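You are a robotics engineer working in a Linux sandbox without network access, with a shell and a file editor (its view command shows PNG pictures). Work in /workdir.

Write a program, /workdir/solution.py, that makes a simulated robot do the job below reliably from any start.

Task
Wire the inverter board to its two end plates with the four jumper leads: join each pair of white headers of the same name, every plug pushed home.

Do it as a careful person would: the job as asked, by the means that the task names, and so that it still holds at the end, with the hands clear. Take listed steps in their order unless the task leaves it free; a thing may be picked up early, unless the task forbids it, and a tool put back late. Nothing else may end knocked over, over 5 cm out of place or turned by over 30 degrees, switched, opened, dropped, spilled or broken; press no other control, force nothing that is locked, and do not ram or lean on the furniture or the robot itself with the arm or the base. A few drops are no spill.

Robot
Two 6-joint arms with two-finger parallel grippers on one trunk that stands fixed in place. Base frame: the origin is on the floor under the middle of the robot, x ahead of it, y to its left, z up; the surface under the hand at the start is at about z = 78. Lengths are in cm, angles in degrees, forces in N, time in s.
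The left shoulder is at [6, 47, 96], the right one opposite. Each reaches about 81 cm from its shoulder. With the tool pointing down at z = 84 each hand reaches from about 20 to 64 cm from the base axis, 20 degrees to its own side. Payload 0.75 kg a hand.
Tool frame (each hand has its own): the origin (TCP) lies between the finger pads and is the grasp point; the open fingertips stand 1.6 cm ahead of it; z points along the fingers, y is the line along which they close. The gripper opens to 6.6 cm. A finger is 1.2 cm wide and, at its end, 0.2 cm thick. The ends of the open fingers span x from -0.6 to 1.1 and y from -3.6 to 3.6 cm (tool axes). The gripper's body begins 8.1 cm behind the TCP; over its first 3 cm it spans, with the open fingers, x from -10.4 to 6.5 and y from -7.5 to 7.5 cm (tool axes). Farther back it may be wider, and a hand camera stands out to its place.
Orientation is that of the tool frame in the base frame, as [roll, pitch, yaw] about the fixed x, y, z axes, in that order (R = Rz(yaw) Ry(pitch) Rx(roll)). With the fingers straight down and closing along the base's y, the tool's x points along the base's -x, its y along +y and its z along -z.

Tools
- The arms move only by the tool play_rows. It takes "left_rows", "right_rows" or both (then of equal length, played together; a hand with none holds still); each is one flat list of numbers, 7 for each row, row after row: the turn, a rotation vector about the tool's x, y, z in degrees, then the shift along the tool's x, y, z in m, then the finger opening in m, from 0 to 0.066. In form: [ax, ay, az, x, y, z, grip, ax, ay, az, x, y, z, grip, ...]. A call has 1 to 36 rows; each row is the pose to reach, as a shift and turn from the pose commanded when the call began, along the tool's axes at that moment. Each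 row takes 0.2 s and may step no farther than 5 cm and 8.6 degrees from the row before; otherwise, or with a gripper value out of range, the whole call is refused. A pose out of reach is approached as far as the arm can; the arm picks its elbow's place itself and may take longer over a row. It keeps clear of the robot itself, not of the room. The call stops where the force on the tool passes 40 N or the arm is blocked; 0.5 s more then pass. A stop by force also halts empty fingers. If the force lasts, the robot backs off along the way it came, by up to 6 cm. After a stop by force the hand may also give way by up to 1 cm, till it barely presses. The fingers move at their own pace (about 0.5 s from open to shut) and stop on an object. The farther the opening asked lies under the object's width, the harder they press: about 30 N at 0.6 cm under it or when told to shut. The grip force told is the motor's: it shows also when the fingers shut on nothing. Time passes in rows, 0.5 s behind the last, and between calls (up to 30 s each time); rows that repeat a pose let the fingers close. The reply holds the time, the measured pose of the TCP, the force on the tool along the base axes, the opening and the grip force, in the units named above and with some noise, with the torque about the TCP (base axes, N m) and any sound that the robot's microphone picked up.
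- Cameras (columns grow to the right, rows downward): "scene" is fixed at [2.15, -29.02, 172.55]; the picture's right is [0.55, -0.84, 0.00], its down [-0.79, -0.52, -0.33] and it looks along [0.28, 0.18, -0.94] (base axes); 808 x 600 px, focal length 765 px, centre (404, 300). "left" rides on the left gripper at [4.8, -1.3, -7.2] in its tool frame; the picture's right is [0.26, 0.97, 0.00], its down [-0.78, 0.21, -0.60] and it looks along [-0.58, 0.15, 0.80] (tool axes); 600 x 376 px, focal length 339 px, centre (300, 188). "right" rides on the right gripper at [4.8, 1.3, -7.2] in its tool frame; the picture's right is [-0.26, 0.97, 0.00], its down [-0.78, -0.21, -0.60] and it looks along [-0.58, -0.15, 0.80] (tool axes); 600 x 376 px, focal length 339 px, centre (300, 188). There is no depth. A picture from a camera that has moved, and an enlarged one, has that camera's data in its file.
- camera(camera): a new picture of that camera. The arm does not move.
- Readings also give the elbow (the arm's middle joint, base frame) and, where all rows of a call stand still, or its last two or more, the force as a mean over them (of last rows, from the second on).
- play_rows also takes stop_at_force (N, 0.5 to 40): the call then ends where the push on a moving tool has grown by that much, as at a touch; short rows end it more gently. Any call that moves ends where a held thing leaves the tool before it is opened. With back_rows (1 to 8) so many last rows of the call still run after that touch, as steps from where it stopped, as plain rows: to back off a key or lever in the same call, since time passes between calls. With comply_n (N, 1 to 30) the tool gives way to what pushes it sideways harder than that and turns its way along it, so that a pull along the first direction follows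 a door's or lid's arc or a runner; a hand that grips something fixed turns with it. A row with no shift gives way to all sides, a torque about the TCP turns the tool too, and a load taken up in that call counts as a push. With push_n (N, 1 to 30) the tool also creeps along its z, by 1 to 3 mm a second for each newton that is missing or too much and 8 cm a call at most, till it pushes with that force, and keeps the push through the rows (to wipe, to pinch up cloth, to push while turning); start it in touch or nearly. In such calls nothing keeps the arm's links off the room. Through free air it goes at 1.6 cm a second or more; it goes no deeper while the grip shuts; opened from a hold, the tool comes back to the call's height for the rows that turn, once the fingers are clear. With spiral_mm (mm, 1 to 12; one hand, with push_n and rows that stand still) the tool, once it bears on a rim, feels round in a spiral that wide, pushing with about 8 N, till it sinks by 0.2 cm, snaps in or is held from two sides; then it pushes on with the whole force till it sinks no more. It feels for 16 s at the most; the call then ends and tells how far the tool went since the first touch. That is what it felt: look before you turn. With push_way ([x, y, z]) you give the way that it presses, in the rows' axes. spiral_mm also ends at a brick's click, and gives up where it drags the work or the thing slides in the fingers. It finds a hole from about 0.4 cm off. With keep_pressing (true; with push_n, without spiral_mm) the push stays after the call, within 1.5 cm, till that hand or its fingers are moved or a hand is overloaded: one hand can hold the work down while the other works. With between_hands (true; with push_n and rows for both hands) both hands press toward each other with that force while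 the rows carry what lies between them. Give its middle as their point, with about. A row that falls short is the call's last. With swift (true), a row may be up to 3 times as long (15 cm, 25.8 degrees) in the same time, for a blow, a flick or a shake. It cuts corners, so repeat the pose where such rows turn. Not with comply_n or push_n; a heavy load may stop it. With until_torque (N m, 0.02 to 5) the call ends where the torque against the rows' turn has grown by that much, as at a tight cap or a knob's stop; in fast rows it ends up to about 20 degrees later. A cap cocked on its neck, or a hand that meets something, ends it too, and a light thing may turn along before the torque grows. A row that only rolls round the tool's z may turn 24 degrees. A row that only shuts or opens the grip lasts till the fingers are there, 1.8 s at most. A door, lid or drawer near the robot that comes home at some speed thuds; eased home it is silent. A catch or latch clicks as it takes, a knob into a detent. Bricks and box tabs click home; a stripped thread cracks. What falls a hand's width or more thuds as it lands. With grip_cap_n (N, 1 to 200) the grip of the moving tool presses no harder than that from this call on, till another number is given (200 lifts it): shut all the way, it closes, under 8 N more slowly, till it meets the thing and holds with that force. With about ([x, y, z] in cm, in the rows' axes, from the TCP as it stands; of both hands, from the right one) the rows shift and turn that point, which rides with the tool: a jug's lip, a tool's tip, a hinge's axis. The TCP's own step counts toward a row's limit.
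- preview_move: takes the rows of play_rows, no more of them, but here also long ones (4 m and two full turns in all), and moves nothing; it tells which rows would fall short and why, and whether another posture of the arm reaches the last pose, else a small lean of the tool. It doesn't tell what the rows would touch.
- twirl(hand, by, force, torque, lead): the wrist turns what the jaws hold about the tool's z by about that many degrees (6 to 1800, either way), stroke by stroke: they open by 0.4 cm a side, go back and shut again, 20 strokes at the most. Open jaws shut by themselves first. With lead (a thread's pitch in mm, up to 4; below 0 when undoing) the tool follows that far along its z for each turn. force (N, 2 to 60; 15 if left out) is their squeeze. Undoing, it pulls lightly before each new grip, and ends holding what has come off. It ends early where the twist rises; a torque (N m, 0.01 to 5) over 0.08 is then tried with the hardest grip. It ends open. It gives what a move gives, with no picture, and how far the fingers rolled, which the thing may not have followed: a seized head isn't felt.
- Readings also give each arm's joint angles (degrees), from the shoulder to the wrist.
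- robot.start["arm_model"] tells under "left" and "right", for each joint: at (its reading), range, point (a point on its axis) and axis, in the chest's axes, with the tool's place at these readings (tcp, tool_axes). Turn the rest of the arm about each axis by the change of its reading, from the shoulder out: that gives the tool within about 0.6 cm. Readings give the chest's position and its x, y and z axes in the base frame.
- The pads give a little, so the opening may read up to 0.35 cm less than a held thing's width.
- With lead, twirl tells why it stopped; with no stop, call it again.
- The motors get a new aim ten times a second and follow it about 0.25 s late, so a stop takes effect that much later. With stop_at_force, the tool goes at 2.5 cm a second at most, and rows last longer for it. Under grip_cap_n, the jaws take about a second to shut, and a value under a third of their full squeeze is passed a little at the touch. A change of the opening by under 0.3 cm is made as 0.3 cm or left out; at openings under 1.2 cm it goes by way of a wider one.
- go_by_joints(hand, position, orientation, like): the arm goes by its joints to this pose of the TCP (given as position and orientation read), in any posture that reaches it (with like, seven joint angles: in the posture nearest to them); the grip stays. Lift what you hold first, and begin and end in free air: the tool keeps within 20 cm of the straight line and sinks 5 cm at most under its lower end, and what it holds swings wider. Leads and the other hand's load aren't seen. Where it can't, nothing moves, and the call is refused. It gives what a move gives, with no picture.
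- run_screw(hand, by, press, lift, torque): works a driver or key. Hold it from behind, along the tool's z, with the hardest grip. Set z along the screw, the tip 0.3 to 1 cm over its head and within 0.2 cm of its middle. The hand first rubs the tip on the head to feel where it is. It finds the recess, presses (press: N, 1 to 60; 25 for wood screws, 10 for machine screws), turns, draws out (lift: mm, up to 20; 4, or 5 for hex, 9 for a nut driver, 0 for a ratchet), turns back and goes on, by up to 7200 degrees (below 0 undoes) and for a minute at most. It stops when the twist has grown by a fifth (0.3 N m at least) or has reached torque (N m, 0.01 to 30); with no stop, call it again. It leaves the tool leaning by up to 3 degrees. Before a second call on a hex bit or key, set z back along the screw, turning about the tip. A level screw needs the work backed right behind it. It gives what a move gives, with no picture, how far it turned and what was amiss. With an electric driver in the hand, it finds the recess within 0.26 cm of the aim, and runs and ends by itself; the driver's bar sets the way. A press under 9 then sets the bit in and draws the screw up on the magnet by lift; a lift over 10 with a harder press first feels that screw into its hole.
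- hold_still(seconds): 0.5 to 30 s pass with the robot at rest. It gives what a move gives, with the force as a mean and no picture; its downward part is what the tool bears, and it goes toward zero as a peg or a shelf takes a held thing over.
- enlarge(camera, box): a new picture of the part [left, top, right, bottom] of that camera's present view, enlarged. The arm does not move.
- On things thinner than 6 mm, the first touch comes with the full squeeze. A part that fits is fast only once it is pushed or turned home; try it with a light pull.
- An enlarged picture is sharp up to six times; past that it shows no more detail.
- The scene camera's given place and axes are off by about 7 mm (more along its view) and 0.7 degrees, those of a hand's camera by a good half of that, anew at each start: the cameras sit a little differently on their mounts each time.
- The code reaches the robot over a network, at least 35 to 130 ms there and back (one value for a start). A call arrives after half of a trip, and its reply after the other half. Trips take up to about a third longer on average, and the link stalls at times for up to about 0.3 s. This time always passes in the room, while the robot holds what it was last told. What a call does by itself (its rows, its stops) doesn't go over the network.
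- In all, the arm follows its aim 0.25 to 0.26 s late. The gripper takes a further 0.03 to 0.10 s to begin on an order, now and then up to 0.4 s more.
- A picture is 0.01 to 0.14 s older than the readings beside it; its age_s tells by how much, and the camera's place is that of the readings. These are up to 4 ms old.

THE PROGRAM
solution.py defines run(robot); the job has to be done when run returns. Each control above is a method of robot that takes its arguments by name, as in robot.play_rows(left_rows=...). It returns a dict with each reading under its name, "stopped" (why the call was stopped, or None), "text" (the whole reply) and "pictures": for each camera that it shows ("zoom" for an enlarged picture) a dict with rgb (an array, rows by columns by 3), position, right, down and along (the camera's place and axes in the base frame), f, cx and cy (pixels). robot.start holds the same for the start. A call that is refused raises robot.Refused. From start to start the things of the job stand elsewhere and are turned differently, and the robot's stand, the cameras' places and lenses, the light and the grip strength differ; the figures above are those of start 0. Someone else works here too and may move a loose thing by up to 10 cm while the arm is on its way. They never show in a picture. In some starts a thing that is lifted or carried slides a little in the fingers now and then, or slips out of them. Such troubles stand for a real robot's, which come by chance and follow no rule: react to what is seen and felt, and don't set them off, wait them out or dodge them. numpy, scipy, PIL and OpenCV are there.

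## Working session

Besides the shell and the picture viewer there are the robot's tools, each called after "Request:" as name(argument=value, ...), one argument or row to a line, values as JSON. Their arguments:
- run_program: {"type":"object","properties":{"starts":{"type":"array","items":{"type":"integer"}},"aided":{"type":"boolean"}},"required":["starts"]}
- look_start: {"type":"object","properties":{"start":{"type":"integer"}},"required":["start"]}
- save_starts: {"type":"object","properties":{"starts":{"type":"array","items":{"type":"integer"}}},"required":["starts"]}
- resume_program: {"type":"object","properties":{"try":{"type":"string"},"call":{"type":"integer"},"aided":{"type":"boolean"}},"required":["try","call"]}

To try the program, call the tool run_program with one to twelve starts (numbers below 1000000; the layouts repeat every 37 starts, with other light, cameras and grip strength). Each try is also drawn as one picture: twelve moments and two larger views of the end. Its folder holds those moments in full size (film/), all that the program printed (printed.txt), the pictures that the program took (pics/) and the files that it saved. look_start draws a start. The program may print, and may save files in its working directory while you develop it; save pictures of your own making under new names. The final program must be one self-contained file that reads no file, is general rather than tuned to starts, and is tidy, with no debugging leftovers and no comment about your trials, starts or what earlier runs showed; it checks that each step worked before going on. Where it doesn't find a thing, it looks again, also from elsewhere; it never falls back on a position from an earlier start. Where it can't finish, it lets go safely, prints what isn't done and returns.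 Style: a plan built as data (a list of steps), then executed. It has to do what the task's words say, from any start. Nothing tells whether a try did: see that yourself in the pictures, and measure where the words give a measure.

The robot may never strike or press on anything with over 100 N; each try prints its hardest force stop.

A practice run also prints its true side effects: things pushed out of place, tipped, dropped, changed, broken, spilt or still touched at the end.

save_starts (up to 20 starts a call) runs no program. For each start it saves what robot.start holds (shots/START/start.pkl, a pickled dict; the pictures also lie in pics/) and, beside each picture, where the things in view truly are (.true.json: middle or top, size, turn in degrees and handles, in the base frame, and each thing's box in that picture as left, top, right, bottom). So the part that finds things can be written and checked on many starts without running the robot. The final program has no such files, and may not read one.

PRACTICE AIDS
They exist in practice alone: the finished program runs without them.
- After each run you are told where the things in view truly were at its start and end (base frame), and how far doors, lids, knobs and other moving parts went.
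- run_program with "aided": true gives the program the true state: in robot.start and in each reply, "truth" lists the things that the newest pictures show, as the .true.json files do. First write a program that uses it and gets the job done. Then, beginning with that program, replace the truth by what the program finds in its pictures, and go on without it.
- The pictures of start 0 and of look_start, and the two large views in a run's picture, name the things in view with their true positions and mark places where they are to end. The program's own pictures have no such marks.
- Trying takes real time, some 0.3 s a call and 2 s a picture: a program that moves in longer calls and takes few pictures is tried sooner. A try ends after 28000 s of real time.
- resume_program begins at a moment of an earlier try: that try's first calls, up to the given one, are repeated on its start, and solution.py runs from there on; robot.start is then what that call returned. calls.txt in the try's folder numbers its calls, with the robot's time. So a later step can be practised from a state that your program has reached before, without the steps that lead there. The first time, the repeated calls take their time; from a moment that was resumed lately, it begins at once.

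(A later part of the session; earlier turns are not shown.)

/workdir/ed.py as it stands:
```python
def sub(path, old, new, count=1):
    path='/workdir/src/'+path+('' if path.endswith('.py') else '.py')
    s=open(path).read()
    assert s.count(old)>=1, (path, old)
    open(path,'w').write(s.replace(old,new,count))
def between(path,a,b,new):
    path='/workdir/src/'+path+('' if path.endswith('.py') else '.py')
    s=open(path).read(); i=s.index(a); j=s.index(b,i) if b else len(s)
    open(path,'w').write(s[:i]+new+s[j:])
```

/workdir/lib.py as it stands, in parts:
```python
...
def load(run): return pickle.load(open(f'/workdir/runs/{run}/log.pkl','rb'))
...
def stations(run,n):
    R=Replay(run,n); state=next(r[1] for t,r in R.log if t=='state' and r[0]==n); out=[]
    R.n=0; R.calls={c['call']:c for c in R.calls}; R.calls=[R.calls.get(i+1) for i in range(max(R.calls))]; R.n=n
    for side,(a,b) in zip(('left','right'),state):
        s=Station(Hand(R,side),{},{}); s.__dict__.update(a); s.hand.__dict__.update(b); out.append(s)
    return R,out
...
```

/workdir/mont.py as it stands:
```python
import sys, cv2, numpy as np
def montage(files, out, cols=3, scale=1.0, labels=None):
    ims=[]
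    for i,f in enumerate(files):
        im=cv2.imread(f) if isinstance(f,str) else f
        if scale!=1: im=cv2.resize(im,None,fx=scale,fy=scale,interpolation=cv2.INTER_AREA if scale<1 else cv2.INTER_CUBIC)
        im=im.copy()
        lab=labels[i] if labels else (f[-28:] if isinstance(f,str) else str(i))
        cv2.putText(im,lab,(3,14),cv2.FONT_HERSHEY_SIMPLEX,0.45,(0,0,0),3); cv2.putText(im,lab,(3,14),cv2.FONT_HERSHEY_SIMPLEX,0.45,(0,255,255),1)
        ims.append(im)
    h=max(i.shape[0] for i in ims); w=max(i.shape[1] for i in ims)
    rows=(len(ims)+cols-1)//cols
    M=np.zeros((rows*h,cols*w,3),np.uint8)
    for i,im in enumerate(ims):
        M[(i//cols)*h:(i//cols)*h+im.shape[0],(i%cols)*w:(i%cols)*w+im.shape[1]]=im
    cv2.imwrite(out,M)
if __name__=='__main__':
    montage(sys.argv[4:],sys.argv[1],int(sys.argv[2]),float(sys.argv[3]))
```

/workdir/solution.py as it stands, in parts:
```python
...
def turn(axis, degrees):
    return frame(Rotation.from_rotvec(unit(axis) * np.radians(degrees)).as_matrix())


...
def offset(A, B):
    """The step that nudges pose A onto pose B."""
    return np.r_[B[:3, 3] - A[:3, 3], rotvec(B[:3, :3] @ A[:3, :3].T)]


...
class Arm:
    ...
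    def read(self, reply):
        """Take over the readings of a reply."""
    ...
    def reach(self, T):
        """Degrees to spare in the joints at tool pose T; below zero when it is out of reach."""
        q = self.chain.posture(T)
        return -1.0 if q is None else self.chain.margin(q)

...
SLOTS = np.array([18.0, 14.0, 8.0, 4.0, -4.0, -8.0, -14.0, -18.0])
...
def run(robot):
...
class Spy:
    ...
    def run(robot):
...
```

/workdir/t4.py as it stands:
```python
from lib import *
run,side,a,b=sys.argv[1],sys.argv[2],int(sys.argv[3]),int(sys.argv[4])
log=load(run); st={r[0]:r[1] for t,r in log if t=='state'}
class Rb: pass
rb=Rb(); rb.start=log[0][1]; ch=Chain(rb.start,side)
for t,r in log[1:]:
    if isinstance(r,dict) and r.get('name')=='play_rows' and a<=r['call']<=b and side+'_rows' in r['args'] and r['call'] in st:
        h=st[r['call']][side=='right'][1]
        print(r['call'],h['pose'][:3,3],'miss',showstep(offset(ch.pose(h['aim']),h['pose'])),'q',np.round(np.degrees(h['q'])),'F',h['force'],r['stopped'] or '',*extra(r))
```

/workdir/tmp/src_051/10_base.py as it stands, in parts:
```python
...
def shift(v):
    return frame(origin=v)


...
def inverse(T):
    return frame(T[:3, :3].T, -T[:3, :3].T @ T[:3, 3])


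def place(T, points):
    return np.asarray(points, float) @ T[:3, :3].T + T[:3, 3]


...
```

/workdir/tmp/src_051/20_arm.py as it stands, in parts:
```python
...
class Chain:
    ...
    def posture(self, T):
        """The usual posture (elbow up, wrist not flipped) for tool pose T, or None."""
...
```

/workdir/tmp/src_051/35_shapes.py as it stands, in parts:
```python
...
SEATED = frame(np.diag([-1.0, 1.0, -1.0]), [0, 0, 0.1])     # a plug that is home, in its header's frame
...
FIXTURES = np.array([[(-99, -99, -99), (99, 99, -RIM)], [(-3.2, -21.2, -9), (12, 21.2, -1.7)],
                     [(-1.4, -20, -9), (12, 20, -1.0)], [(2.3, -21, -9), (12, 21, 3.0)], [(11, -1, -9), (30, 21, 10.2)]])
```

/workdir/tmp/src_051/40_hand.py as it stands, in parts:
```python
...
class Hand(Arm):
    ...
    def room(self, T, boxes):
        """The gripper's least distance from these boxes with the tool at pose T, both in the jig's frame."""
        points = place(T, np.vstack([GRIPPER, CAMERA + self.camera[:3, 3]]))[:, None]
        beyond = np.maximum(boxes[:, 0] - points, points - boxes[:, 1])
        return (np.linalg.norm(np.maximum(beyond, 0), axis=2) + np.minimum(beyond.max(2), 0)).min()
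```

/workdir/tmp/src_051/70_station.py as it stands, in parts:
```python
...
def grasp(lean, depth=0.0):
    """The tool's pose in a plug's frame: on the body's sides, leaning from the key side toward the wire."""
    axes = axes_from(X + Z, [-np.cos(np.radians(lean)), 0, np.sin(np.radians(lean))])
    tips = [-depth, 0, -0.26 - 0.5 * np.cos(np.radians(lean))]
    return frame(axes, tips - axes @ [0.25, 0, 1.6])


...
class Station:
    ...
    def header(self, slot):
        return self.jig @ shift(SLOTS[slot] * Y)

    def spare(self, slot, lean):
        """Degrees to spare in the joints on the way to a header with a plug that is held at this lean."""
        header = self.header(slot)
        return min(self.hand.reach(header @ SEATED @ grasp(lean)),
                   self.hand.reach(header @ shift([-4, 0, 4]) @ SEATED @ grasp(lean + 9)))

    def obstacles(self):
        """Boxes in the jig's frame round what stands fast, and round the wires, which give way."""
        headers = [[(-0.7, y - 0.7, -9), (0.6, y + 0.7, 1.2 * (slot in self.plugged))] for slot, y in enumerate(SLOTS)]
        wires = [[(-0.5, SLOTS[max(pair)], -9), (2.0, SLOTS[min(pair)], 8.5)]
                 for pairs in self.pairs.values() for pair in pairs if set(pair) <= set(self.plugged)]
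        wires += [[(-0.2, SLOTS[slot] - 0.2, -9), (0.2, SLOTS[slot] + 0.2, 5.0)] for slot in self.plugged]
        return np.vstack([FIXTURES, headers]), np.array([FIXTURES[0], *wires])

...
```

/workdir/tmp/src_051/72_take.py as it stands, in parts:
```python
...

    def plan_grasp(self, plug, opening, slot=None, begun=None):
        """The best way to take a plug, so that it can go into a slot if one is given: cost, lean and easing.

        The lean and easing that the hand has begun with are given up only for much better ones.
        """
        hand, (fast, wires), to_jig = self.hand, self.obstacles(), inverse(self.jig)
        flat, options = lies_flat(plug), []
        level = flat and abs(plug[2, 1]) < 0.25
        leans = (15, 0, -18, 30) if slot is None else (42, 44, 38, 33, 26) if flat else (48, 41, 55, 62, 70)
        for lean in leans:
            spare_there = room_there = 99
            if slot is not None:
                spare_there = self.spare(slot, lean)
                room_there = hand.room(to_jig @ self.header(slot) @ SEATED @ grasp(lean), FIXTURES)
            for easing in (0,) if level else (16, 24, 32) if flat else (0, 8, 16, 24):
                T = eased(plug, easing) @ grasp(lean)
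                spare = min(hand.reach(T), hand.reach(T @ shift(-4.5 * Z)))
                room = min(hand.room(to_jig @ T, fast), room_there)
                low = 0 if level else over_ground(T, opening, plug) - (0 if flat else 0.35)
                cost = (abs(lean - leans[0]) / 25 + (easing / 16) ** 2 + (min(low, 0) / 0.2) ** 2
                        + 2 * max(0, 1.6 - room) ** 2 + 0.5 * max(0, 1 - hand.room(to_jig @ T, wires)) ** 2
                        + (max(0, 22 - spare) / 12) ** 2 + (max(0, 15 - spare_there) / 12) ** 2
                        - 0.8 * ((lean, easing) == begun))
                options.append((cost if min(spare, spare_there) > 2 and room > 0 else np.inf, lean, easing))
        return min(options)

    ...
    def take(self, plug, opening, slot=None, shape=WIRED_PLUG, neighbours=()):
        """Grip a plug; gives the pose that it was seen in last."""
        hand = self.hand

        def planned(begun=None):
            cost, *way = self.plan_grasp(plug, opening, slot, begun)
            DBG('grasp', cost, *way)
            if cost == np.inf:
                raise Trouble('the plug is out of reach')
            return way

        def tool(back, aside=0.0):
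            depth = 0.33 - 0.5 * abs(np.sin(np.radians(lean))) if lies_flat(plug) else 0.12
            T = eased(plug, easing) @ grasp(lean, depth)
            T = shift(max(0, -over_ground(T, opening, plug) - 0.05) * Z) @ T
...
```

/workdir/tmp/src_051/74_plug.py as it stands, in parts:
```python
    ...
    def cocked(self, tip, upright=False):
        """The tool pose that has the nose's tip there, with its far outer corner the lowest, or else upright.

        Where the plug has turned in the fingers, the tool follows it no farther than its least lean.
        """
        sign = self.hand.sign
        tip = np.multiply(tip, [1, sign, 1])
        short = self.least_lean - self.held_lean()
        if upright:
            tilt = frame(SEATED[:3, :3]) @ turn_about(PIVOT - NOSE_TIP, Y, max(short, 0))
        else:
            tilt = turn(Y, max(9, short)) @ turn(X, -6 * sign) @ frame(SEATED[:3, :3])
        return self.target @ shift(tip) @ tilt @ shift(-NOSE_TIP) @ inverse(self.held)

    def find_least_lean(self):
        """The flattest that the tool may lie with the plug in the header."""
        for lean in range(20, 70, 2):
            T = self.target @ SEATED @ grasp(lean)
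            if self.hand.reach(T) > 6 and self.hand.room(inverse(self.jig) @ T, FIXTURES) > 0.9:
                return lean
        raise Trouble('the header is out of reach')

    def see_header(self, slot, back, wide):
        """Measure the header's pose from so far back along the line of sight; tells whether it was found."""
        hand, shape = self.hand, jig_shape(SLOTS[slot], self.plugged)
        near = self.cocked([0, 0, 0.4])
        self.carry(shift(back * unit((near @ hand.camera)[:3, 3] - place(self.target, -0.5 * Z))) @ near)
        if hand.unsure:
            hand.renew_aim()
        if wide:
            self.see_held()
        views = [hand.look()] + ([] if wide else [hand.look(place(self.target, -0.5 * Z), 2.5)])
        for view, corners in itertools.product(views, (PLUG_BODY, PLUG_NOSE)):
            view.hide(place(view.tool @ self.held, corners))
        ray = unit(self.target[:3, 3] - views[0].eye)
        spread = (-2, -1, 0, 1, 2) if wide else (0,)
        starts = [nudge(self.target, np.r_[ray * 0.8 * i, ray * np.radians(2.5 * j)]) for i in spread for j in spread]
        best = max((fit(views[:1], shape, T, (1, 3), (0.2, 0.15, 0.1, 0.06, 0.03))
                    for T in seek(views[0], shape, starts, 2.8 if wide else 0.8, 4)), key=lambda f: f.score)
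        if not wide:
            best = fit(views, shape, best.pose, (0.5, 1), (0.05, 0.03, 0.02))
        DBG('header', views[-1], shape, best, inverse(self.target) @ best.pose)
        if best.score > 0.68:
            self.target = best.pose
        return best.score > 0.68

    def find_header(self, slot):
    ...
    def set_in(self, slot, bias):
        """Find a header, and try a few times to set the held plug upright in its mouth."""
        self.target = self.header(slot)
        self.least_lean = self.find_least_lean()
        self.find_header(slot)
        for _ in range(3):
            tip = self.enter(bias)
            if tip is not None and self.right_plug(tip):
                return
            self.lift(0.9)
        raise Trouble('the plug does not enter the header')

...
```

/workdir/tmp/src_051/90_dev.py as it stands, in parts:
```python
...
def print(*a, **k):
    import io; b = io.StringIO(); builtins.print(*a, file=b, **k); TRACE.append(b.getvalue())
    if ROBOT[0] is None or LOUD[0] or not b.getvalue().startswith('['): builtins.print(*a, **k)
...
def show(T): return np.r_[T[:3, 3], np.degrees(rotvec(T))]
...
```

```bash
cd /workdir && cat lib.py | head -80; python3 t4.py 051_start61 right 262 300; python3 - <<'E'
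from lib import *
log=load('051_start61')
print(np.round(log[0][1]['arm_model']['right']['range']))
E
```

```text
import glob,pickle,sys
exec(''.join(open(f).read() for f in sorted(glob.glob('/workdir/src/[1-8]*.py'))+['/workdir/src/90_dev.py']))
from mont import montage
def load(run): return pickle.load(open(f'/workdir/runs/{run}/log.pkl','rb'))
def tagged(log,tag): return [r for t,r in log if t==tag]
def rectify(view,x0,x1,y0,y1,z=78.15,k=30):
    ys=np.arange(y1,y0,-1/k); xs=np.arange(x1,x0,-1/k)
    P=np.stack(np.broadcast_arrays(xs[:,None],ys[None,:],z),-1)
    return lookup(view.rgb,view.pixels(P))[:,:,::-1].clip(0,255).astype(np.uint8)
def decoded(r):
    r=dict(r)
    if 'pictures' in r:
        r['pictures']={c:{**p,'rgb':(cv2.imdecode(p['rgb'],1)[:,:,::-1].copy() if np.ndim(p['rgb'])<3 else p['rgb'])} for c,p in r['pictures'].items()}
    return r
class End(Exception): pass
class Replay:
    """plays a log back; after call n the next reply is that of call n+1"""
    class Refused(Exception): pass
    def __init__(s,run,n=0):
        s.log=load(run); s.start=s.log[0][1]; s.calls=[r for t,r in s.log[1:] if isinstance(r,dict) and 'call' in r]; s.n=n; s.tag=''
    def __getattr__(s,name):
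        def call(**kw):
            if s.n>=len(s.calls): raise End()
            r=s.calls[s.n]; s.n+=1
            if r['name']!=name: raise End(f'call {s.n}: {r["name"]} != {name}')
            return decoded(r)
        return call
    def hand(s,side,n):
        """a Hand as it stood after call n"""
        h=Hand(s,side); r=[c for c in s.calls[:n] if side+'_position' in c]
        if r: h.read(r[-1]); h.aim=h.q.copy()
        s.n=n
        return h
def scatter(panels,name,cols=3,size=(420,300)):
    """panels: list of (title, [(x,y,colour,line)])"""
    ims=[]
    for title,series in panels:
        W,H=size; im=np.full((H,W,3),255,np.uint8)
        xs=np.concatenate([np.ravel(s[0]) for s in series]); ys=np.concatenate([np.ravel(s[1]) for s in series])
        x0,x1,y0,y1=np.nanmin(xs),np.nanmax(xs)+1e-9,np.nanmin(ys),np.nanmax(ys)+1e-9
        P=lambda x,y:(int(45+(x-x0)/(x1-x0)*(W-55)),int(H-22-(y-y0)/(y1-y0)*(H-45)))
        if x0<0<x1: cv2.line(im,P(0,y0),P(0,y1),(200,200,200))
        if y0<0<y1: cv2.line(im,P(x0,0),P(x1,0),(200,200,200))
        for k,s in enumerate(series):
            col=[(200,0,0),(0,0,220),(0,150,0),(0,0,0),(200,0,200),(0,160,220)][k%6]
            pts=[P(x,y) for x,y in zip(s[0],s[1]) if np.isfinite(x+y)]
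            for p in pts: cv2.circle(im,p,2,col,-1)
            if len(s)>2: cv2.polylines(im,[np.array(pts)],False,col)
        for t,p in ((title,(50,14)),(f'{x0:.2f}',(40,H-5)),(f'{x1:.2f}',(W-50,H-5)),(f'{y0:.2f}',(0,H-24)),(f'{y1:.2f}',(0,28))): cv2.putText(im,t,p,0,0.42,(0,0,0),1)
        ims.append(im)
    while len(ims)%cols: ims.append(ims[0]*0+255)
    cv2.imwrite(name,np.vstack([np.hstack(ims[i:i+cols]) for i in range(0,len(ims),cols)]))
def stations(run,n):
    R=Replay(run,n); state=next(r[1] for t,r in R.log if t=='state' and r[0]==n); out=[]
    R.n=0; R.calls={c['call']:c for c in R.calls}; R.calls=[R.calls.get(i+1) for i in range(max(R.calls))]; R.n=n
    for side,(a,b) in zip(('left','right'),state):
        s=Station(Hand(R,side),{},{}); s.__dict__.update(a); s.hand.__dict__.update(b); out.append(s)
    return R,out
def crop(im,u,size=120,k=2.5): return cv2.resize(cv2.getRectSubPix(im,(size,size),tuple(map(float,u))),None,fx=k,fy=k)
def sheet(ims,name,cols=4):
    ims=list(ims)
    while len(ims)%cols: ims.append(ims[0]*0)
    cv2.imwrite(name,np.vstack([np.hstack(ims[i:i+cols]) for i in range(0,len(ims),cols)]))
262 [ 30.67 -35.02  80.13] miss [ 0.13  0.19 -0.15 -0.33  0.11 -0.01] q [ 41.  14. 133. -29.  46. -41.] F [ 6.9  7.1 -6.2] 
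263 [ 30.74 -35.53  79.12] miss [ 0.36  0.48  0.49  0.61 -0.83  0.29] q [ 40.  15. 134. -31.  44. -40.] F [-2.2  0.1 11.9] 
265 [ 30.47 -35.59  79.09] miss [ 0.09  0.42  0.46  0.2  -0.45  0.1 ] q [ 40.  15. 134. -31.  44. -40.] F [-4.7  0.5 14.4] 
267 [ 30.6  -35.5   81.19] miss [-0.14 -0.15 -0.33 -0.45  0.73 -0.01] q [ 40.  12. 133. -28.  48. -43.] F [ 1.8  0.4 -8.2] 
268 [ 29.35 -23.85  95.22] miss [ 0.05 -0.28  0.02 -0.15 -0.05 -0.06] q [ 79.   4. 136. -76.  74. 111.] F [-1.4 -7.4  2.2] 
270 [ 29.45 -24.1   88.41] miss [ 0.17  0.36  0.51  0.3  -0.84 -0.04] q [ 78.  15. 141. -84.  67. 137.] F [-0.5  2.6  4.8] 
271 [ 30.45 -24.31  86.69] miss [ 0.14  0.15 -0.09 -0.71 -0.41 -0.11] q [ 71.   9. 146. -94.  51. 157.] F [ 0.9  8.5 -7.6] 
274 [ 31.5  -26.22  84.55] miss [ 0.27  0.41  0.54  0.53 -0.79  0.12] q [  66.   13.  149. -104.   51.  169.] F [-0.6  2.2  4.3] 
277 [ 36.49 -26.97  82.87] miss [ 0.01 -0.05  0.21  0.2  -0.29 -0.07] q [  54.   17.  144. -115.   44.  167.] F [-5.4 -5.4  4.6] 
279 [ 36.54 -26.88  82.54] miss [ 0.07 -0.14  0.34 -0.03  0.03 -0.21] q [  54.   18.  144. -115.   45.  168.] F [-6.6 -6.4 10.1] 
281 [ 36.63 -26.93  82.42] miss [-0.14  0.08  0.12 -0.33 -0.33  0.31] q [  53.   18.  144. -116.   44.  169.] F [-8.5 -3.1  2.8] 
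282 [ 36.75 -26.93  82.34] miss [ 0.22  0.17  0.64  0.35 -1.07  0.24] q [  53.   19.  144. -117.   45.  170.] F [-7.  -6.4 13.2] 
284 [ 36.75 -26.92  82.36] miss [ 0.    0.01  0.02 -0.23  0.05  0.18] q [  53.   18.  144. -117.   45.  169.] F [-4.2 -1.6  5.3] 
285 [ 36.75 -26.92  82.36] miss [ 0.   -0.    0.   -0.02 -0.1  -0.1 ] q [  53.   19.  144. -116.   45.  169.] F [-4.4 -0.5  2.6] 
286 [ 36.84 -26.89  84.01] miss [ 0.21  0.1  -0.15 -0.02 -0.34 -0.15] q [  53.   15.  144. -113.   43.  165.] F [  3.7   5.  -10. ] 
287 [ 30.3  -24.37  85.88] miss [ 0.35  0.18 -0.14 -0.13  0.11 -0.08] q [ 73.  14. 147. -99.  56. 167.] F [ 3.6  6.  -7.9] 
290 [ 30.41 -24.46  85.91] miss [ 0.11 -0.09  0.03 -0.05 -0.19 -0.1 ] q [ 72.  14. 147. -99.  57. 167.] F [-1.8 -1.4 -2.2] 
291 [ 30.47 -24.45  86.02] miss [ 0.06  0.01  0.11 -0.03 -0.3  -0.01] q [ 72.  14. 147. -99.  57. 167.] F [-1.5 -4.7  2.3] 
292 [ 30.54 -24.48  87.62] miss [ 0.08 -0.16 -0.27 -0.76 -0.15 -0.03] q [ 72.  10. 147. -96.  56. 162.] F [ 0.8  2.9 -7. ] 
293 [ 30.11 -24.24  85.7 ] miss [ 0.3   0.21  0.37  0.73 -0.21 -0.53] q [ 74.  16. 147. -99.  60. 170.] F [0.7 2.  3.3] 
296 [ 31.63 -26.43  83.79] miss [ 0.26  0.42  0.46  0.88 -0.71 -0.  ] q [  68.   19.  150. -108.   58.  173.] F [1.2 3.1 3.5] 
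299 [ 28.04 -26.02  85.21] miss [ 0.38  0.18 -0.11 -0.02 -0.01 -0.2 ] q [ 78.  15. 151. -97.  60. 169.] F [  2.7   6.5 -10.3] 
[[-175.  175.]
 [-104.   70.]
 [   0.    0.]
 [   2.  178.]
 [-175.  175.]
 [-105.  126.]
 [-175.  175.]]
```

```bash
cd /workdir && cat src/40_hand.py src/35_shapes.py src/90_dev.py; sed -n 400,440p runs/051_start61/trace.txt
```

```text
# ---------------------------------------------------------------- a hand with its camera

def pointing(heading, tilt):
    """Tool axes: tilted from straight down toward a heading, with the camera on the opposite side."""
    z = np.sin(np.radians(tilt)) * unit(heading) - np.cos(np.radians(tilt)) * Z
    return axes_from(-unit(heading), z)


class Hand(Arm):
    """An arm with its camera. fingers is where that camera sees the tool, in the tool frame as read."""
    PICTURE = np.array([600.0, 376.0])

    def __init__(self, robot, side):
        super().__init__(robot, side)
        self.camera = inverse(self.pose) @ View(robot.start['pictures'][side]).pose
        self.focal = robot.start['pictures'][side]['f']
        self.fingers = np.eye(4)

    def view(self, picture, mask=True):
        view = View(picture)
        view.tool = view.pose @ inverse(self.camera)
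        for side in (1, -1) * mask:
            view.hide(place(view.tool @ self.fingers, finger_corners(self.width, side, 6.0)))
        return view

    def enlarged(self, corner, zoom):
        box = [float(v) for v in (*corner, *(corner + self.PICTURE / zoom))]
        return self.robot.enlarge(camera=self.side, box=box)['pictures']['zoom']

    def look(self, at=None, zoom=1.0, mask=True):
        """A new view; with at and zoom, enlarged round that point."""
        if at is None:
            return self.view(self.robot.camera(camera=self.side)['pictures'][self.side], mask)
        p = place(inverse(self.pose @ self.camera), at)
        size = self.PICTURE / zoom
        corner = np.clip(self.PICTURE / 2 + self.focal * p[:2] / p[2] - size / 2, 0, self.PICTURE - size)
        return self.view(self.enlarged(corner, zoom), mask)

    def scan(self, points, zoom):
        """The whole picture at zoom times the size, filled in with enlargements where it shows these points."""
        picture = dict(self.robot.camera(camera=self.side)['pictures'][self.side])
        plain = self.view(picture)
        pixels = plain.pixels(points)
        rgb = cv2.resize(plain.rgb, None, fx=zoom, fy=zoom, interpolation=cv2.INTER_CUBIC)
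        width, height = plain.size
        for i, j in np.unique((pixels[plain.shows(pixels)] * zoom // plain.size).astype(int), axis=0):
            tile = np.asarray(self.enlarged(self.PICTURE * (i, j) / zoom, zoom)['rgb'], np.float32)
            patch = rgb[j * height:(j + 1) * height, i * width:(i + 1) * width]
            patch[:] = tile * patch.mean((0, 1)) / tile.mean((0, 1))
        picture.update(rgb=rgb, f=plain.f * zoom, cx=plain.centre[0] * zoom, cy=plain.centre[1] * zoom)
        return self.view(picture)

    def vantage(self, target, heading, slant, distance):
        """The tool pose from which the camera sees target above the fingers, slant degrees from straight down."""
        axes = pointing(heading, slant - 19)
        eye = target - distance * pointing(heading, slant)[:, 2]
        return frame(axes, eye - axes @ self.camera[:3, 3])

    def find_fingers(self):
        """Measure where the camera sees the fingertips."""
        view = self.look(place(self.pose, [0.25, 0, 1.2]), 1.8, mask=False)
        shape = finger_shape(self.width)
        ray = unit(view.tool[:3, 3] - view.eye)
        starts = seek(view, shape, [shift(ray * d) @ view.tool for d in np.arange(-1.8, 1.9, 0.3)], 2.0, keep=3)
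        best = max((fit([view], shape, T, (1.0, 0.4), (0.1, 0.06, 0.03, 0.02)) for T in starts), key=lambda f: f.score)
        DBG('fingers', view, shape, best, inverse(view.tool) @ best.pose)
        if best.score < 0.55:
            raise Trouble('the fingertips were not found in the picture')
        self.fingers = inverse(view.tool) @ best.pose

    def retreat(self, distance):
        """Draw the fingers back along themselves, or else upward and toward the shoulder."""
        home = unit(self.chain.points[0] - self.pose[:3, 3])
        ways = [shift(distance * unit(way)) @ self.pose for way in (-self.pose[:3, 2], Z - self.pose[:3, 2] + home, Z + 2 * home)]
        self.go(next((T for T in ways if self.reach(T) > 2), ways[0]), pace=1.0)

    def room(self, T, boxes):
        """The gripper's least distance from these boxes with the tool at pose T, both in the jig's frame."""
        points = place(T, np.vstack([GRIPPER, CAMERA + self.camera[:3, 3]]))[:, None]
        beyond = np.maximum(boxes[:, 0] - points, points - boxes[:, 1])
        return (np.linalg.norm(np.maximum(beyond, 0), axis=2) + np.minimum(beyond.max(2), 0)).min()


# ---------------------------------------------------------------- the parts' shapes

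# A plug's x is its key side (the one with the stripe and the rib), its z points to its tip.
NOSE_TIP = np.array([0, 0, 0.978])
PIVOT = np.array([0, 0, -0.8])                              # about where it turns between the fingers
PLUG_BODY = block((-0.426, 0.426), (-0.538, 0.538), (-0.978, 0.098), 0.06)
PLUG_NOSE = np.vstack([block((-0.313, 0.313), (-0.47, 0.47), (0.098, 0.88)),
                       block((-0.313, 0.313), (-0.4, 0.4), (0.88, 0.978))])
STRIPE = block((0.437, 0.437), (-0.183, 0.183), (-0.91, 0.044))
PLUG = [Part('body', PLUG_BODY, behind=['nose']), Part('nose', PLUG_NOSE, behind=['body']),
        Part('stripe', STRIPE, sign=-1, facing=X)]
STUB = [[0.13 * np.cos(a), 0.13 * np.sin(a), z] for a in np.arange(8) * np.pi / 4 for z in (-2.2, -0.978)]
WIRED_PLUG = PLUG + [Part('wire', STUB, GREEN, -1, behind=['body'], keep=lambda p: np.abs(p[:, 2] + 1.6) < 0.55)]
WIRE = 19.0                                                 # length of a lead between its plugs

# The jig's z is up and its x points away from the robot; its origin is on the line of the headers' mouths.
SLOTS = np.array([18.0, 14.0, 8.0, 4.0, -4.0, -8.0, -14.0, -18.0])
RIM = 2.4                                                   # height of the mouths over the bench
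HEADER = block((-0.614, 0.484), (-0.644, 0.644), (-1.015, 0.0), 0.02)
LABEL = block((-2.477, -1.471), (-1.5, 1.5), (-1.8, -1.8))
SEATED = frame(np.diag([-1.0, 1.0, -1.0]), [0, 0, 0.1])     # a plug that is home, in its header's frame


def socketed(height):
    """A plug that stands so high over its seat, with the header round it."""
    header = place(inverse(SEATED), HEADER - height * Z)
    return [Part('body', PLUG_BODY, behind=['header']), Part('header', header, behind=['body']), PLUG[2]]


def jig_shape(origin, plugged=()):
    """Headers, labels and the plugs that are in, with the point y = origin as their origin."""
    parts = []
    for slot, y in enumerate(SLOTS - origin):
        parts += [Part(('header', slot), HEADER + y * Y, behind=[('plug', slot)]),
                  Part(('label', slot), LABEL + y * Y, BRIGHT)]
        if slot in plugged:
            parts.append(Part(('plug', slot), place(SEATED, PLUG_BODY) + y * Y, behind=[('header', slot)]))
    return parts


def finger_corners(width, side, length):
    """The last length cm of one finger, in the tool frame."""
    return [[x, side * (width / 2 + y), 1.6 - back] for back in (0, length)
            for x in (-0.25 - 0.354 * back, 0.75 + 0.188 * back) for y in (0.095 * back, 0.166 + 0.454 * back)]


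def finger_shape(width):
    return [Part(side, finger_corners(width, side, 2.0), BRIGHT, -1, keep=lambda p: p[:, 2] > -0.35) for side in (1, -1)]


# Outer points of the gripper without its fingertips: fingers, rail, camera, mount and wrist.
GRIPPER = np.vstack([finger_corners(2.2, 1, 3.0)[4:], finger_corners(2.2, -1, 3.0)[4:],
                     block((-2.7, 3.1), (-3.7, 3.7), (-5.0, -5.0)), block((-2.2, 2.2), (-3.8, 3.8), (-8.0, -10.5)),
                     block((-1.6, 1.6), (-5.7, 5.7), (-8.0, -10.5)), block((-1.0, 1.0), (-7.6, 7.6), (-8.0, -10.5)),
                     block((-11.2, -7.0), (-2.4, 2.4), (-10.5, -14.5)), block((-3.5, 3.5), (-3.5, 3.5), (-16.0, -22.0))])
CAMERA = block((0.2, 2.0), (-0.9, 0.9), (-1.6, 0.0))        # its housing, from the camera's place

# What stands on the bench, as boxes in the jig's frame: bench, plate, boards, parts, chart.
FIXTURES = np.array([[(-99, -99, -99), (99, 99, -RIM)], [(-3.2, -21.2, -9), (12, 21.2, -1.7)],
                     [(-1.4, -20, -9), (12, 20, -1.0)], [(2.3, -21, -9), (12, 21, 3.0)], [(11, -1, -9), (30, 21, 10.2)]])


# ================= dev only
import pickle, time, traceback
np.set_printoptions(precision=2, suppress=True, linewidth=200)
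LOG = []
def note(tag, **kw): LOG.append((tag, kw))
STATIONS = []
def snapshot():
    import copy
    return copy.deepcopy([({k: v for k, v in s.__dict__.items() if k not in ('hand', 'lookouts')},
                           {k: v for k, v in s.hand.__dict__.items() if k not in ('robot', 'chain', 'reply')}) for s in STATIONS])
def restore(robot, run, call):
    """stations as they stood just before call+1 of that run"""
    log = pickle.load(open(f'/workdir/runs/{run}/log.pkl', 'rb'))
    state = next(r[1] for t, r in log if t == 'state' and r[0] == call)
    now = robot.start; robot.start = log[0][1]; LOG[0] = log[0]; robot.n = call
    job = Job(robot); job.pairs.update(state[0][0]['pairs']); job.plugged.update(state[0][0]['plugged'])
    for s, (a, b) in zip(job.stations.values(), state):
        s.__dict__.update({k: v for k, v in a.items() if k not in ('pairs', 'plugged')}); s.hand.__dict__.update(b); s.hand.reply = now; STATIONS.append(s)
    return job
class Spy:
    def __init__(s, robot):
        s._r = robot; s.start = robot.start; s.Refused = robot.Refused; s.n = 0; s.tag = ''
        LOG.append(('start', dict(robot.start)))
    def __getattr__(s, name):
        f = getattr(s._r, name)
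        def call(**kw):
            LOG.append(('state', (s.n, snapshot())))
            r = f(**kw); s.n += 1
            d = {k: v for k, v in r.items() if k != 'truth'}
            d['call'] = s.n; d['name'] = name; d['args'] = {k: v for k, v in kw.items()}
            if 'truth' in r: d['truth'] = [t for t in r['truth'] if 'jumper' in t['name']]
            if 'pictures' in d: d['pictures'] = {c: {**p, 'rgb': cv2.imencode('.jpg', np.asarray(p['rgb'], np.uint8)[:, :, ::-1], [cv2.IMWRITE_JPEG_QUALITY, 96])[1]} for c, p in d['pictures'].items()}
            LOG.append((s.tag or name, d))
            return r
        return call
import builtins
TRACE = []
def print(*a, **k):
    import io; b = io.StringIO(); builtins.print(*a, file=b, **k); TRACE.append(b.getvalue())
    if ROBOT[0] is None or LOUD[0] or not b.getvalue().startswith('['): builtins.print(*a, **k)
LOUD = [False]
def dev(body):
    def run(robot):
        spy = Spy(robot); ROBOT[0] = spy
        try:
            body(spy)
        except Exception:
            print('at call', spy.n, ''.join(l for l in traceback.format_exc().splitlines(True) if '^^' not in l and '~~' not in l)[-500:])
        finally:
            open('trace.txt', 'w').write(''.join(TRACE))
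            pickle.dump(LOG, open('log.pkl', 'wb'))
    return run
def tool(d, u, a):
    a = np.radians(a); z = -np.cos(a) * u + np.sin(a) * d; x = np.sin(a) * u + np.cos(a) * d
    return np.c_[x, np.cross(z, x), z]
def draw(view, items, name=None):
    im = view.rgb[:, :, ::-1].clip(0,255).astype(np.uint8).copy()
    im[view.hidden > 0] = im[view.hidden > 0] * 0.7 + np.array([60, 0, 0])
    for shape, T in items:
        o = Outline(view, shape, T); d = o.measure(2.5)
        for u, e in zip(o.pixels, d):
            cv2.circle(im, (int((u[0] - 0.5) * 8), int((u[1] - 0.5) * 8)), 6, (255, 0, 255) if abs(e) < 1.2 else (0, 255, 255), -1, cv2.LINE_AA, 3)
    if name:
        draw.n = getattr(draw, 'n', 0) + 1
        cv2.imwrite(f'dbg_{draw.n:03d}_{name}.png', im)
    return im
def show(T): return np.r_[T[:3, 3], np.degrees(rotvec(T))]
def showstep(s): return np.r_[s[:3], np.degrees(s[3:6])]

def extra(r): return [l[:90] for l in r['text'].split('\n') if not l.startswith(('left','right','chest','clock'))]
def drawleads(v,J,leads,fits,k=16):
    g=Ground(v,J,(-20,4),(-38,38),0.3); im=lookup(v.rgb,g.pixels)[::-1,::-1,::-1].clip(0,255).astype(np.uint8).copy(); im[~g.seen[::-1,::-1]]//=3
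    P=lambda p:(int((38-p[1])*k),int((4-p[0])*k))
    for n,l in enumerate(leads):
        col=[(255,255,0),(255,0,255),(0,255,255),(255,128,0),(0,255,0)][n%5]
        for p in l.wire[::3]: cv2.circle(im,P(p),1,col,-1)
        for T in l.plugs: cv2.arrowedLine(im,P(place(T,-Z)),P(place(T,Z*1.6)),col if T[2,0]>0.7 else (0,0,255),1,tipLength=0.2)
        cv2.putText(im,f'{n}:{l.merit:.2f} u{[leads.index(o) for o in l.under]}',P(l.wire[10+15*(n%4)]+[0.5,0]),0,0.5,col,1)
    for f in fits: cv2.putText(im,f'{f.score:.2f}',P(place(inverse(J),f.pose[:3,3])+[-1.6,1,0]),0,0.4,(255,255,255),1)
    return im
ROBOT=[None]
def DBG(tag,*a):
    r=ROBOT[0]
    if r is None: return
    n=r.n; pre=f'[{n}] {tag}'
    def save(im): cv2.imwrite(f'dbg_{n:03d}_{tag}.jpg',im,[cv2.IMWRITE_JPEG_QUALITY,88])
    if tag=='truth':
        if 'truth' in r.start:
            t=r.camera(camera='scene')['truth']
            print(pre,[(x['centre'],x['yaw'],x['tilt']) for x in t if x['name']=='white jumper plug' and 4<x['tilt']<80])
    elif tag=='leads':
        save(drawleads(*a)); print(pre,len(a[3]),[(np.round(l.wire[38]),len(l.plugs),round(float(l.merit),2),len(l.under)) for l in a[2]])
    elif tag=='ends':
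        save(draw(a[0],[(WIRED_PLUG,f.pose) for f in a[1]])); print(pre,[(f.pose[:3,3],f.pose[:3,2],f.pose[:3,0],round(float(f.score),2)) for f in a[1]],*a[2:])
    elif a and isinstance(a[0],View):
        view,shape,f,T=a[:4]; save(draw(view,[(shape,f.pose)]))
        if tag=='mating' and np.abs(show(T)/[.05,.05,.05,2,2,2]).max()<1 and f.score>0.8: return
        print(pre,f'{f.score:.2f}',show(T),*[np.round(x,2) for x in a[4:]])
    else: print(pre,*[np.round(x,2) if isinstance(x,(float,list)) and not (isinstance(x,list) and (not x or not np.isscalar(x[0]) or isinstance(x[0],str))) else x for x in a])
[751] tip [-0.04 -0.   -0.82] [-0.63 -0.15  0.02] 0.95 42 [-6.8 -1.6 15.9]
[751] pushed 4 False 0.26 0.13 False
[753] tip [-0.01  0.   -0.83] [-0.32 -0.31  0.78] 0.94 42 [-4.  -2.5 17.8]
[753] pushed 9 False 0.26 -0.01 False
[755] tip [-0.03 -0.   -0.83] [-0.14 -0.22 -0.35] 0.95 42 [ -6.7 -11.3  22.6]
[755] pushed 14 False 0.27 -0.17 False
[757] tip [-0.01  0.   -0.83] [-0.19 -0.4  -0.15] 0.95 42 [-4.1 -2.7 27. ]
[757] pushed 19 False 0.25 -0.19 False
[762] seat 0.94 [-0.05  0.07  0.05  0.16 -0.73  0.28] 0.05 0.69 [ 91.1  191.59 191.58]
[765] jig 0.91 [37.93 -6.71 80.06  3.58  0.46 -0.07] [3 4 5 6 7]
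[766] ends [(array([32.03, -8.34, 78.54]), array([-0.65,  0.45, -0.61]), array([-0.76, -0.42,  0.5 ]), 0.93)] [-5.88 -1.73 -1.47]
[766] grasp 0.35 55 0
[768] plug 0.92 [-1.68  0.15 -0.96 -1.86 -5.41 -0.48]
[768] grasp 0.4 48 8
[770] plug 0.86 [ 0.16  0.07 -0.04  0.22  0.04 -0.73]
[773] plug 0.89 [ 0.08 -0.09  0.05  0.01  0.07  0.21]
[773] landed [-0.14 -0.04 -0.01]
[774] grip 0.95 32.9
[775] held 0.86 [ 0.03 -0.02 -0.01 -2.57  0.95 -1.7 ]
[778] held 0.85 [ 0.02 -0.   -0.    0.1   0.    0.18]
[779] header 0.90 [-1.52  0.61 -0.53  3.47  1.02  0.27]
[782] header 0.91 [ 0.04 -0.03  0.13  0.06  0.25 -0.04]
[784] mating 0.77 [ 0.01 -0.   -0.    0.36 -0.22 -0.15]
[784] tip [-0.29  0.18  0.41] [ 5.2   9.02 -0.36] 0.95 48 [-5.1 -8.   3.6]
[786] tip [-0.13  0.29  0.01] [ 5.7   9.35 -0.66] 0.94 47 [-2.3 -0.4 10.4]
[789] mating 0.90 [ 0.03 -0.02 -0.02  2.05  1.91  1.15]
[789] tip [-0.02 -0.   -0.26] [ 3.74 10.81 -1.33] 0.93 46 [-2.3  1.  11. ]
[791] tip [ 0.    0.   -0.37] [-0.55 -0.67 -0.58] 0.95 45 [-3.8 -5.  12. ]
[793] tip [ 0.02 -0.01 -0.7 ] [-1.63  0.32 -0.25] 0.95 44 [-5.5 -5.1 16.1]
[793] pushed 4 False 0.57 -0.31 False
[795] tip [ 0.02 -0.01 -0.87] [-0.64 -0.17 -0.07] 0.95 45 [-2.5  0.5 13.9]
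[795] pushed 9 True 0.35 -0.02 False
[800] seat 0.96 [-0.05  0.08 -0.03 -0.14 -0.11 -0.03] 0.02 0.79 [ 87.18 186.08 183.39]
[805] face 0.93 [38.34 -6.53 80.81  3.88  0.26 -0.19]
[806] seat 0.96 [ 0.03  0.02 -0.06 -0.19  0.19  0.03] 0.02 0.61 [113.41 234.18 231.19]
[807] seat 0.93 [-0.13 -0.03  0.12  0.11  0.3   0.06] 0.14 0.58 [105.15 218.98 219.15]
[808] seat 0.95 [ 0.11 -0.02 -0.15  0.3   0.44  0.3 ] 0.1 0.6 [ 98.34 199.91 204.7 ]
[809] seat 0.95 [-0.01  0.01 -0.01  0.11 -0.17  0.04] 0.01 0.62 [103.74 217.37 211.91]
[811] seat 0.87 [-0.4  -0.76 -0.96  0.98 -0.04 -0.17] 0.13 0.72 [ 89.77 191.13 195.43]
[812] seat 0.94 [ 0.01 -0.08 -0.03  1.42  0.44  0.26] 0.19 0.56 [ 89.98 190.54 195.76]
[813] grasp 0.04 48 0
```

```bash
cd /workdir && cat > tmp/a1.py <<'E'
from lib import *
R,(L,S)=stations('051_start61',261)
S.plugged.update({0:True,1:True,2:True,3:True})
h=S.hand
print(show(S.jig))
for slot in 7,6,5,4:
  for lean in 15,20,26,33,38,42,48,55,62:
    H=S.header(slot)
    a=h.chain.posture(H@SEATED@grasp(lean)); b=h.chain.posture(H@shift([-4,0,4])@SEATED@grasp(lean+9))
    print(slot,lean,None if a is None else np.round(np.degrees(a)),None if b is None else np.round(np.degrees(b)), round(h.room(inverse(S.jig)@H@SEATED@grasp(lean),FIXTURES),2))
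R,(L,S2)=stations('051_start61',266)
plug=S2.origin[1]
print(show(plug), plug[:3,2])
for lean in 26,33,38,42,48:
    T=plug@grasp(lean)
    a=h.chain.posture(T); b=h.chain.posture(T@shift(-4.5*Z))
    print(lean,None if a is None else np.round(np.degrees(a)),None if b is None else np.round(np.degrees(b)))
print(S2.plan_grasp(plug,2.2,7))
E
PYTHONPATH=. python3 tmp/a1.py
```

```text
Traceback (most recent call last):
  File "/workdir/tmp/a1.py", line 1, in <module>
    from lib import *
  File "/workdir/lib.py", line 2, in <module>
    exec(''.join(open(f).read() for f in sorted(glob.glob('/workdir/src/[1-8]*.py'))+['/workdir/src/90_dev.py']))
    ~~~~^^^^^^^^^^^^^^^^^^^^^^^^^^^^^^^^^^^^^^^^^^^^^^^^^^^^^^^^^^^^^^^^^^^^^^^^^^^^^^^^^^^^^^^^^^^^^^^^^^^^^^^^^
  File "<string>", line 11, in <module>
ModuleNotFoundError: No module named 'cv2'
```

```bash
cd /workdir && PYTHONPATH=.:$PYTHONPATH python3 tmp/a1.py
```

```text
[38.28 -6.58 80.4   0.    0.   -0.19]
7 15 [  63.   36.  139. -115.   73.  175.] [  69.   18.  144. -102.   61.  161.] -0.75
7 20 [  62.   32.  139. -115.   66.  171.] [ 67.  14. 144. -99.  55. 155.] 0.14
7 26 [  60.   27.  140. -113.   58.  166.] [ 65.  10. 143. -94.  48. 146.] 1.24
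7 33 [  58.   22.  139. -109.   49.  158.] [ 61.   7. 141. -85.  41. 134.] 2.54
7 38 [  56.   19.  138. -105.   42.  152.] [ 59.   5. 139. -76.  37. 123.] 3.2
7 42 [  54.   18.  137. -100.   38.  145.] [ 57.   4. 137. -68.  35. 113.] 3.33
7 48 [ 51.  16. 134. -89.  32. 132.] [ 53.   4. 134. -54.  33.  97.] 3.29
7 55 [ 48.  14. 131. -71.  27. 111.] [ 50.   4. 131. -37.  34.  79.] 2.92
7 62 [ 45.  14. 128. -49.  26.  88.] [ 46.   5. 126. -23.  37.  63.] 2.53
6 15 [  67.   37.  131. -110.   71.  169.] [ 72.  21. 136. -97.  61. 155.] -0.75
6 20 [  66.   33.  132. -108.   65.  165.] [ 70.  18. 136. -93.  56. 149.] 0.14
6 26 [  64.   29.  132. -106.   57.  160.] [ 68.  14. 135. -88.  50. 141.] 1.24
6 33 [  62.   25.  131. -101.   49.  152.] [ 65.  12. 133. -79.  43. 130.] 2.54
6 38 [ 60.  23. 130. -96.  43. 145.] [ 63.  10. 131. -71.  40. 120.] 3.2
6 42 [ 58.  21. 129. -91.  39. 138.] [ 61.   9. 130. -63.  38. 112.] 3.33
6 48 [ 56.  19. 127. -80.  34. 126.] [ 58.   9. 127. -51.  37.  98.] 3.29
6 55 [ 53.  18. 124. -64.  31. 108.] [ 54.   9. 124. -36.  37.  81.] 2.92
6 62 [ 50.  18. 121. -45.  30.  88.] [ 51.  10. 120. -23.  40.  67.] 2.53
5 15 [  71.   40.  119. -103.   69.  159.] [ 75.  26. 124. -90.  62. 147.] -0.75
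5 20 [  70.   37.  120. -100.   64.  156.] [ 74.  24. 123. -86.  57. 142.] 0.14
5 26 [ 68.  34. 120. -97.  57. 150.] [ 72.  21. 122. -80.  52. 134.] 1.24
5 33 [ 66.  30. 119. -91.  50. 143.] [ 69.  19. 121. -71.  47. 124.] 2.54
5 38 [ 65.  28. 118. -85.  46. 136.] [ 67.  17. 119. -64.  45. 115.] 3.2
5 42 [ 63.  27. 117. -80.  42. 129.] [ 65.  17. 118. -57.  43. 108.] 3.33
5 48 [ 61.  25. 116. -70.  39. 118.] [ 63.  16. 115. -46.  42.  96.] 3.29
5 55 [ 58.  24. 113. -55.  36. 103.] [ 60.  16. 112. -34.  43.  83.] 2.92
5 62 [ 55.  24. 110. -40.  37.  87.] [ 57.  17. 109. -22.  46.  71.] 2.53
4 15 [ 73.  43. 110. -99.  69. 153.] [ 77.  30. 115. -86.  63. 141.] -0.75
4 20 [ 72.  40. 111. -96.  64. 149.] [ 75.  28. 114. -82.  59. 136.] 0.14
4 26 [ 70.  37. 111. -91.  58. 144.] [ 74.  26. 113. -76.  54. 129.] 1.24
4 33 [ 69.  34. 110. -85.  52. 136.] [ 71.  24. 112. -67.  50. 120.] 2.54
4 38 [ 67.  32. 110. -79.  48. 130.] [ 69.  22. 110. -60.  48. 112.] 3.2
4 42 [ 66.  31. 109. -73.  45. 123.] [ 68.  22. 109. -53.  47. 105.] 3.33
4 48 [ 64.  30. 107. -64.  42. 113.] [ 65.  21. 107. -44.  46.  95.] 3.29
4 55 [ 61.  29. 104. -51.  40.  99.] [ 62.  22. 103. -32.  47.  83.] 2.92
4 62 [ 58.  29. 101. -37.  41.  85.] [ 59.  22. 100. -22.  50.  72.] 2.53
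[ 31.18 -37.37  77.14  82.29 -64.85  78.91] [ 0.25 -0.97 -0.06]
26 [ 40.  17. 134. -32.  43. -39.] [ 43.  10. 131. -26.  52. -43.]
33 [ 44.  20. 132. -36.  49. -32.] [ 47.  14. 129. -31.  57. -36.]
38 [ 46.  23. 130. -38.  53. -28.] [ 50.  18. 127. -33.  61. -32.]
42 [ 48.  25. 128. -40.  57. -25.] [ 52.  20. 125. -34.  64. -29.]
48 [ 50.  29. 126. -41.  62. -22.] [ 55.  25. 122. -36.  69. -25.]
(np.float64(1.1506808769597963), 26, 0)
```

```bash
cd /workdir && cat > tmp/a1.py <<'E'
from lib import *
R,(L,S)=stations('051_start61',266)
h=S.hand
plug=S.origin[1]
print(show(S.jig), place(inverse(S.jig),plug[:3,3]))
fast,wires=S.obstacles()
for lean in 26,33,38,42,44:
    T=plug@grasp(lean)
    print(lean,[round(h.room(inverse(S.jig)@T,f[None]),2) for f in fast[:3]],S.spare(7,lean))
E
PYTHONPATH=.:$PYTHONPATH python3 tmp/a1.py; grep -h "grasp" runs/051_start*/trace.txt runs/046_start*/trace.txt | awk '{print $4}' | sort | uniq -c; grep -h -B0 "grasp.* 26 " runs/051_start*/trace.txt runs/046_start*/trace.txt -l
```

```text
[38.28 -6.58 80.4   0.    0.   -0.19] [ -7.   -30.81  -3.26]
26 [np.float64(1.29), np.float64(4.93), np.float64(6.18)] 8.960545292306557
33 [np.float64(0.96), np.float64(4.2), np.float64(5.63)] 16.51963572800403
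38 [np.float64(0.7), np.float64(3.72), np.float64(5.3)] 23.42145852462001
42 [np.float64(0.49), np.float64(3.37), np.float64(4.91)] 30.214715044257897
44 [np.float64(0.38), np.float64(3.21), np.float64(4.62)] 32.80576806611528
     12 0
     20 15
     18 26
     28 33
     21 38
     15 41
     98 42
    128 48
     26 55
runs/051_start46/trace.txt
runs/051_start48/trace.txt
runs/051_start53/trace.txt
runs/051_start61/trace.txt
runs/046_start31/trace.txt
runs/046_start37/trace.txt
runs/046_start41/trace.txt
runs/046_start47/trace.txt
```

```bash
cd /workdir && cat > tmp/e.py <<'E'
from ed import *
f='src/72_take.py'
import subprocess
print(subprocess.run('grep -n "def plan_grasp\|def take\|least_lean" src/*.py',shell=True,capture_output=True,text=True).stdout)
sub(f,'''    def plan_grasp(self, plug, opening, slot=None, begun=None):
        """The best way to take a plug, so that it can go into a slot if one is given: cost, lean and easing.

        The lean and easing that the hand has begun with are given up only for much better ones.
        """
        hand, (fast, wires), to_jig = self.hand, self.obstacles(), inverse(self.jig)
''','''    def plan_grasp(self, plug, opening, slot=None, begun=None, drift=(0, 0, 0)):
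        """The best way to take a plug, so that it can go into a slot if one is given: cost, lean and easing.

        The lean and easing that the hand has begun with are given up only for much better ones.
        drift is how far everything round the plug seems to have shifted as the hand came near.
        """
        hand, (fast, wires), to_jig = self.hand, self.obstacles(), inverse(shift(drift) @ self.jig)
''')
sub(f,'''room_there = hand.room(to_jig @ self.header(slot) @ SEATED @ grasp(lean), FIXTURES)''','''room_there = hand.room(shift(SLOTS[slot] * Y) @ SEATED @ grasp(lean), FIXTURES)''')
sub(f,'''        """Grip a plug; gives the pose that it was seen in last."""
        hand = self.hand

        def planned(begun=None):
            cost, *way = self.plan_grasp(plug, opening, slot, begun)
''','''        """Grip a plug; gives the pose that it was seen in last."""
        hand, expected = self.hand, plug

        def planned(begun=None):
            cost, *way = self.plan_grasp(plug, opening, slot, begun, offset(expected, plug)[:3])
''')
f='src/74_plug.py'
sub(f,'''turn(Y, max(9, short)) @''','''turn(Y, max(9, short + 5)) @''')
between(f,'    def find_least_lean(self):','    def see_header','''    def limit_lean(self):
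        """Find the flattest that the bench and the joints let the tool lie with the plug in the header."""
        leans = range(26, 70, 2)
        self.least_lean = next((lean for lean in leans if self.hand.reach(self.target @ SEATED @ grasp(lean)) > 6), leans[0])

''')
sub(f,'''        if best.score > 0.68:
            self.target = best.pose
        return''','''        if best.score > 0.68:
            self.target = best.pose
            self.limit_lean()
        return''')
s=open(f).read().replace('self.least_lean = self.find_least_lean()','self.limit_lean()'); open(f,'w').write(s)
E
cat ed.py; PYTHONPATH=. python3 tmp/e.py && grep -n -A6 "def limit_lean" src/74_plug.py && grep -n "limit_lean\|def see_header" src/*.py && ./build.sh && python3 -c "import ast;ast.parse(open('solution.py').read())"
```

```text
def sub(path, old, new, count=1):
    path='/workdir/src/'+path+('' if path.endswith('.py') else '.py')
    s=open(path).read()
    assert s.count(old)>=1, (path, old)
    open(path,'w').write(s.replace(old,new,count))
def between(path,a,b,new):
    path='/workdir/src/'+path+('' if path.endswith('.py') else '.py')
    s=open(path).read(); i=s.index(a); j=s.index(b,i) if b else len(s)
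    open(path,'w').write(s[:i]+new+s[j:])
src/70_station.py:59:        self.least_lean = None  # the flattest that the tool may lie there
src/72_take.py:4:    def plan_grasp(self, plug, opening, slot=None, begun=None):
src/72_take.py:78:    def take(self, plug, opening, slot=None, shape=WIRED_PLUG, neighbours=()):
src/74_plug.py:14:        short = self.least_lean - self.held_lean()
src/74_plug.py:21:    def find_least_lean(self):
src/74_plug.py:156:        self.least_lean = max(self.least_lean, self.held_lean() - 2)
src/74_plug.py:208:        self.least_lean = self.find_least_lean()
src/74_plug.py:251:            self.least_lean = self.find_least_lean()
/workdir/tmp/e.py:4: SyntaxWarning: invalid escape sequence '\|'
  print(subprocess.run('grep -n "def plan_grasp\|def take\|least_lean" src/*.py',shell=True,capture_output=True,text=True).stdout)
Traceback (most recent call last):
  File "/workdir/tmp/e.py", line 5, in <module>
    sub(f,'''    def plan_grasp(self, plug, opening, slot=None, begun=None):
    ~~~^^^^^^^^^^^^^^^^^^^^^^^^^^^^^^^^^^^^^^^^^^^^^^^^^^^^^^^^^^^^^^^^^^^^^
  File "/workdir/ed.py", line 3, in sub
    s=open(path).read()
      ~~~~^^^^^^
FileNotFoundError: [Errno 2] No such file or directory: '/workdir/src/src/72_take.py'
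```

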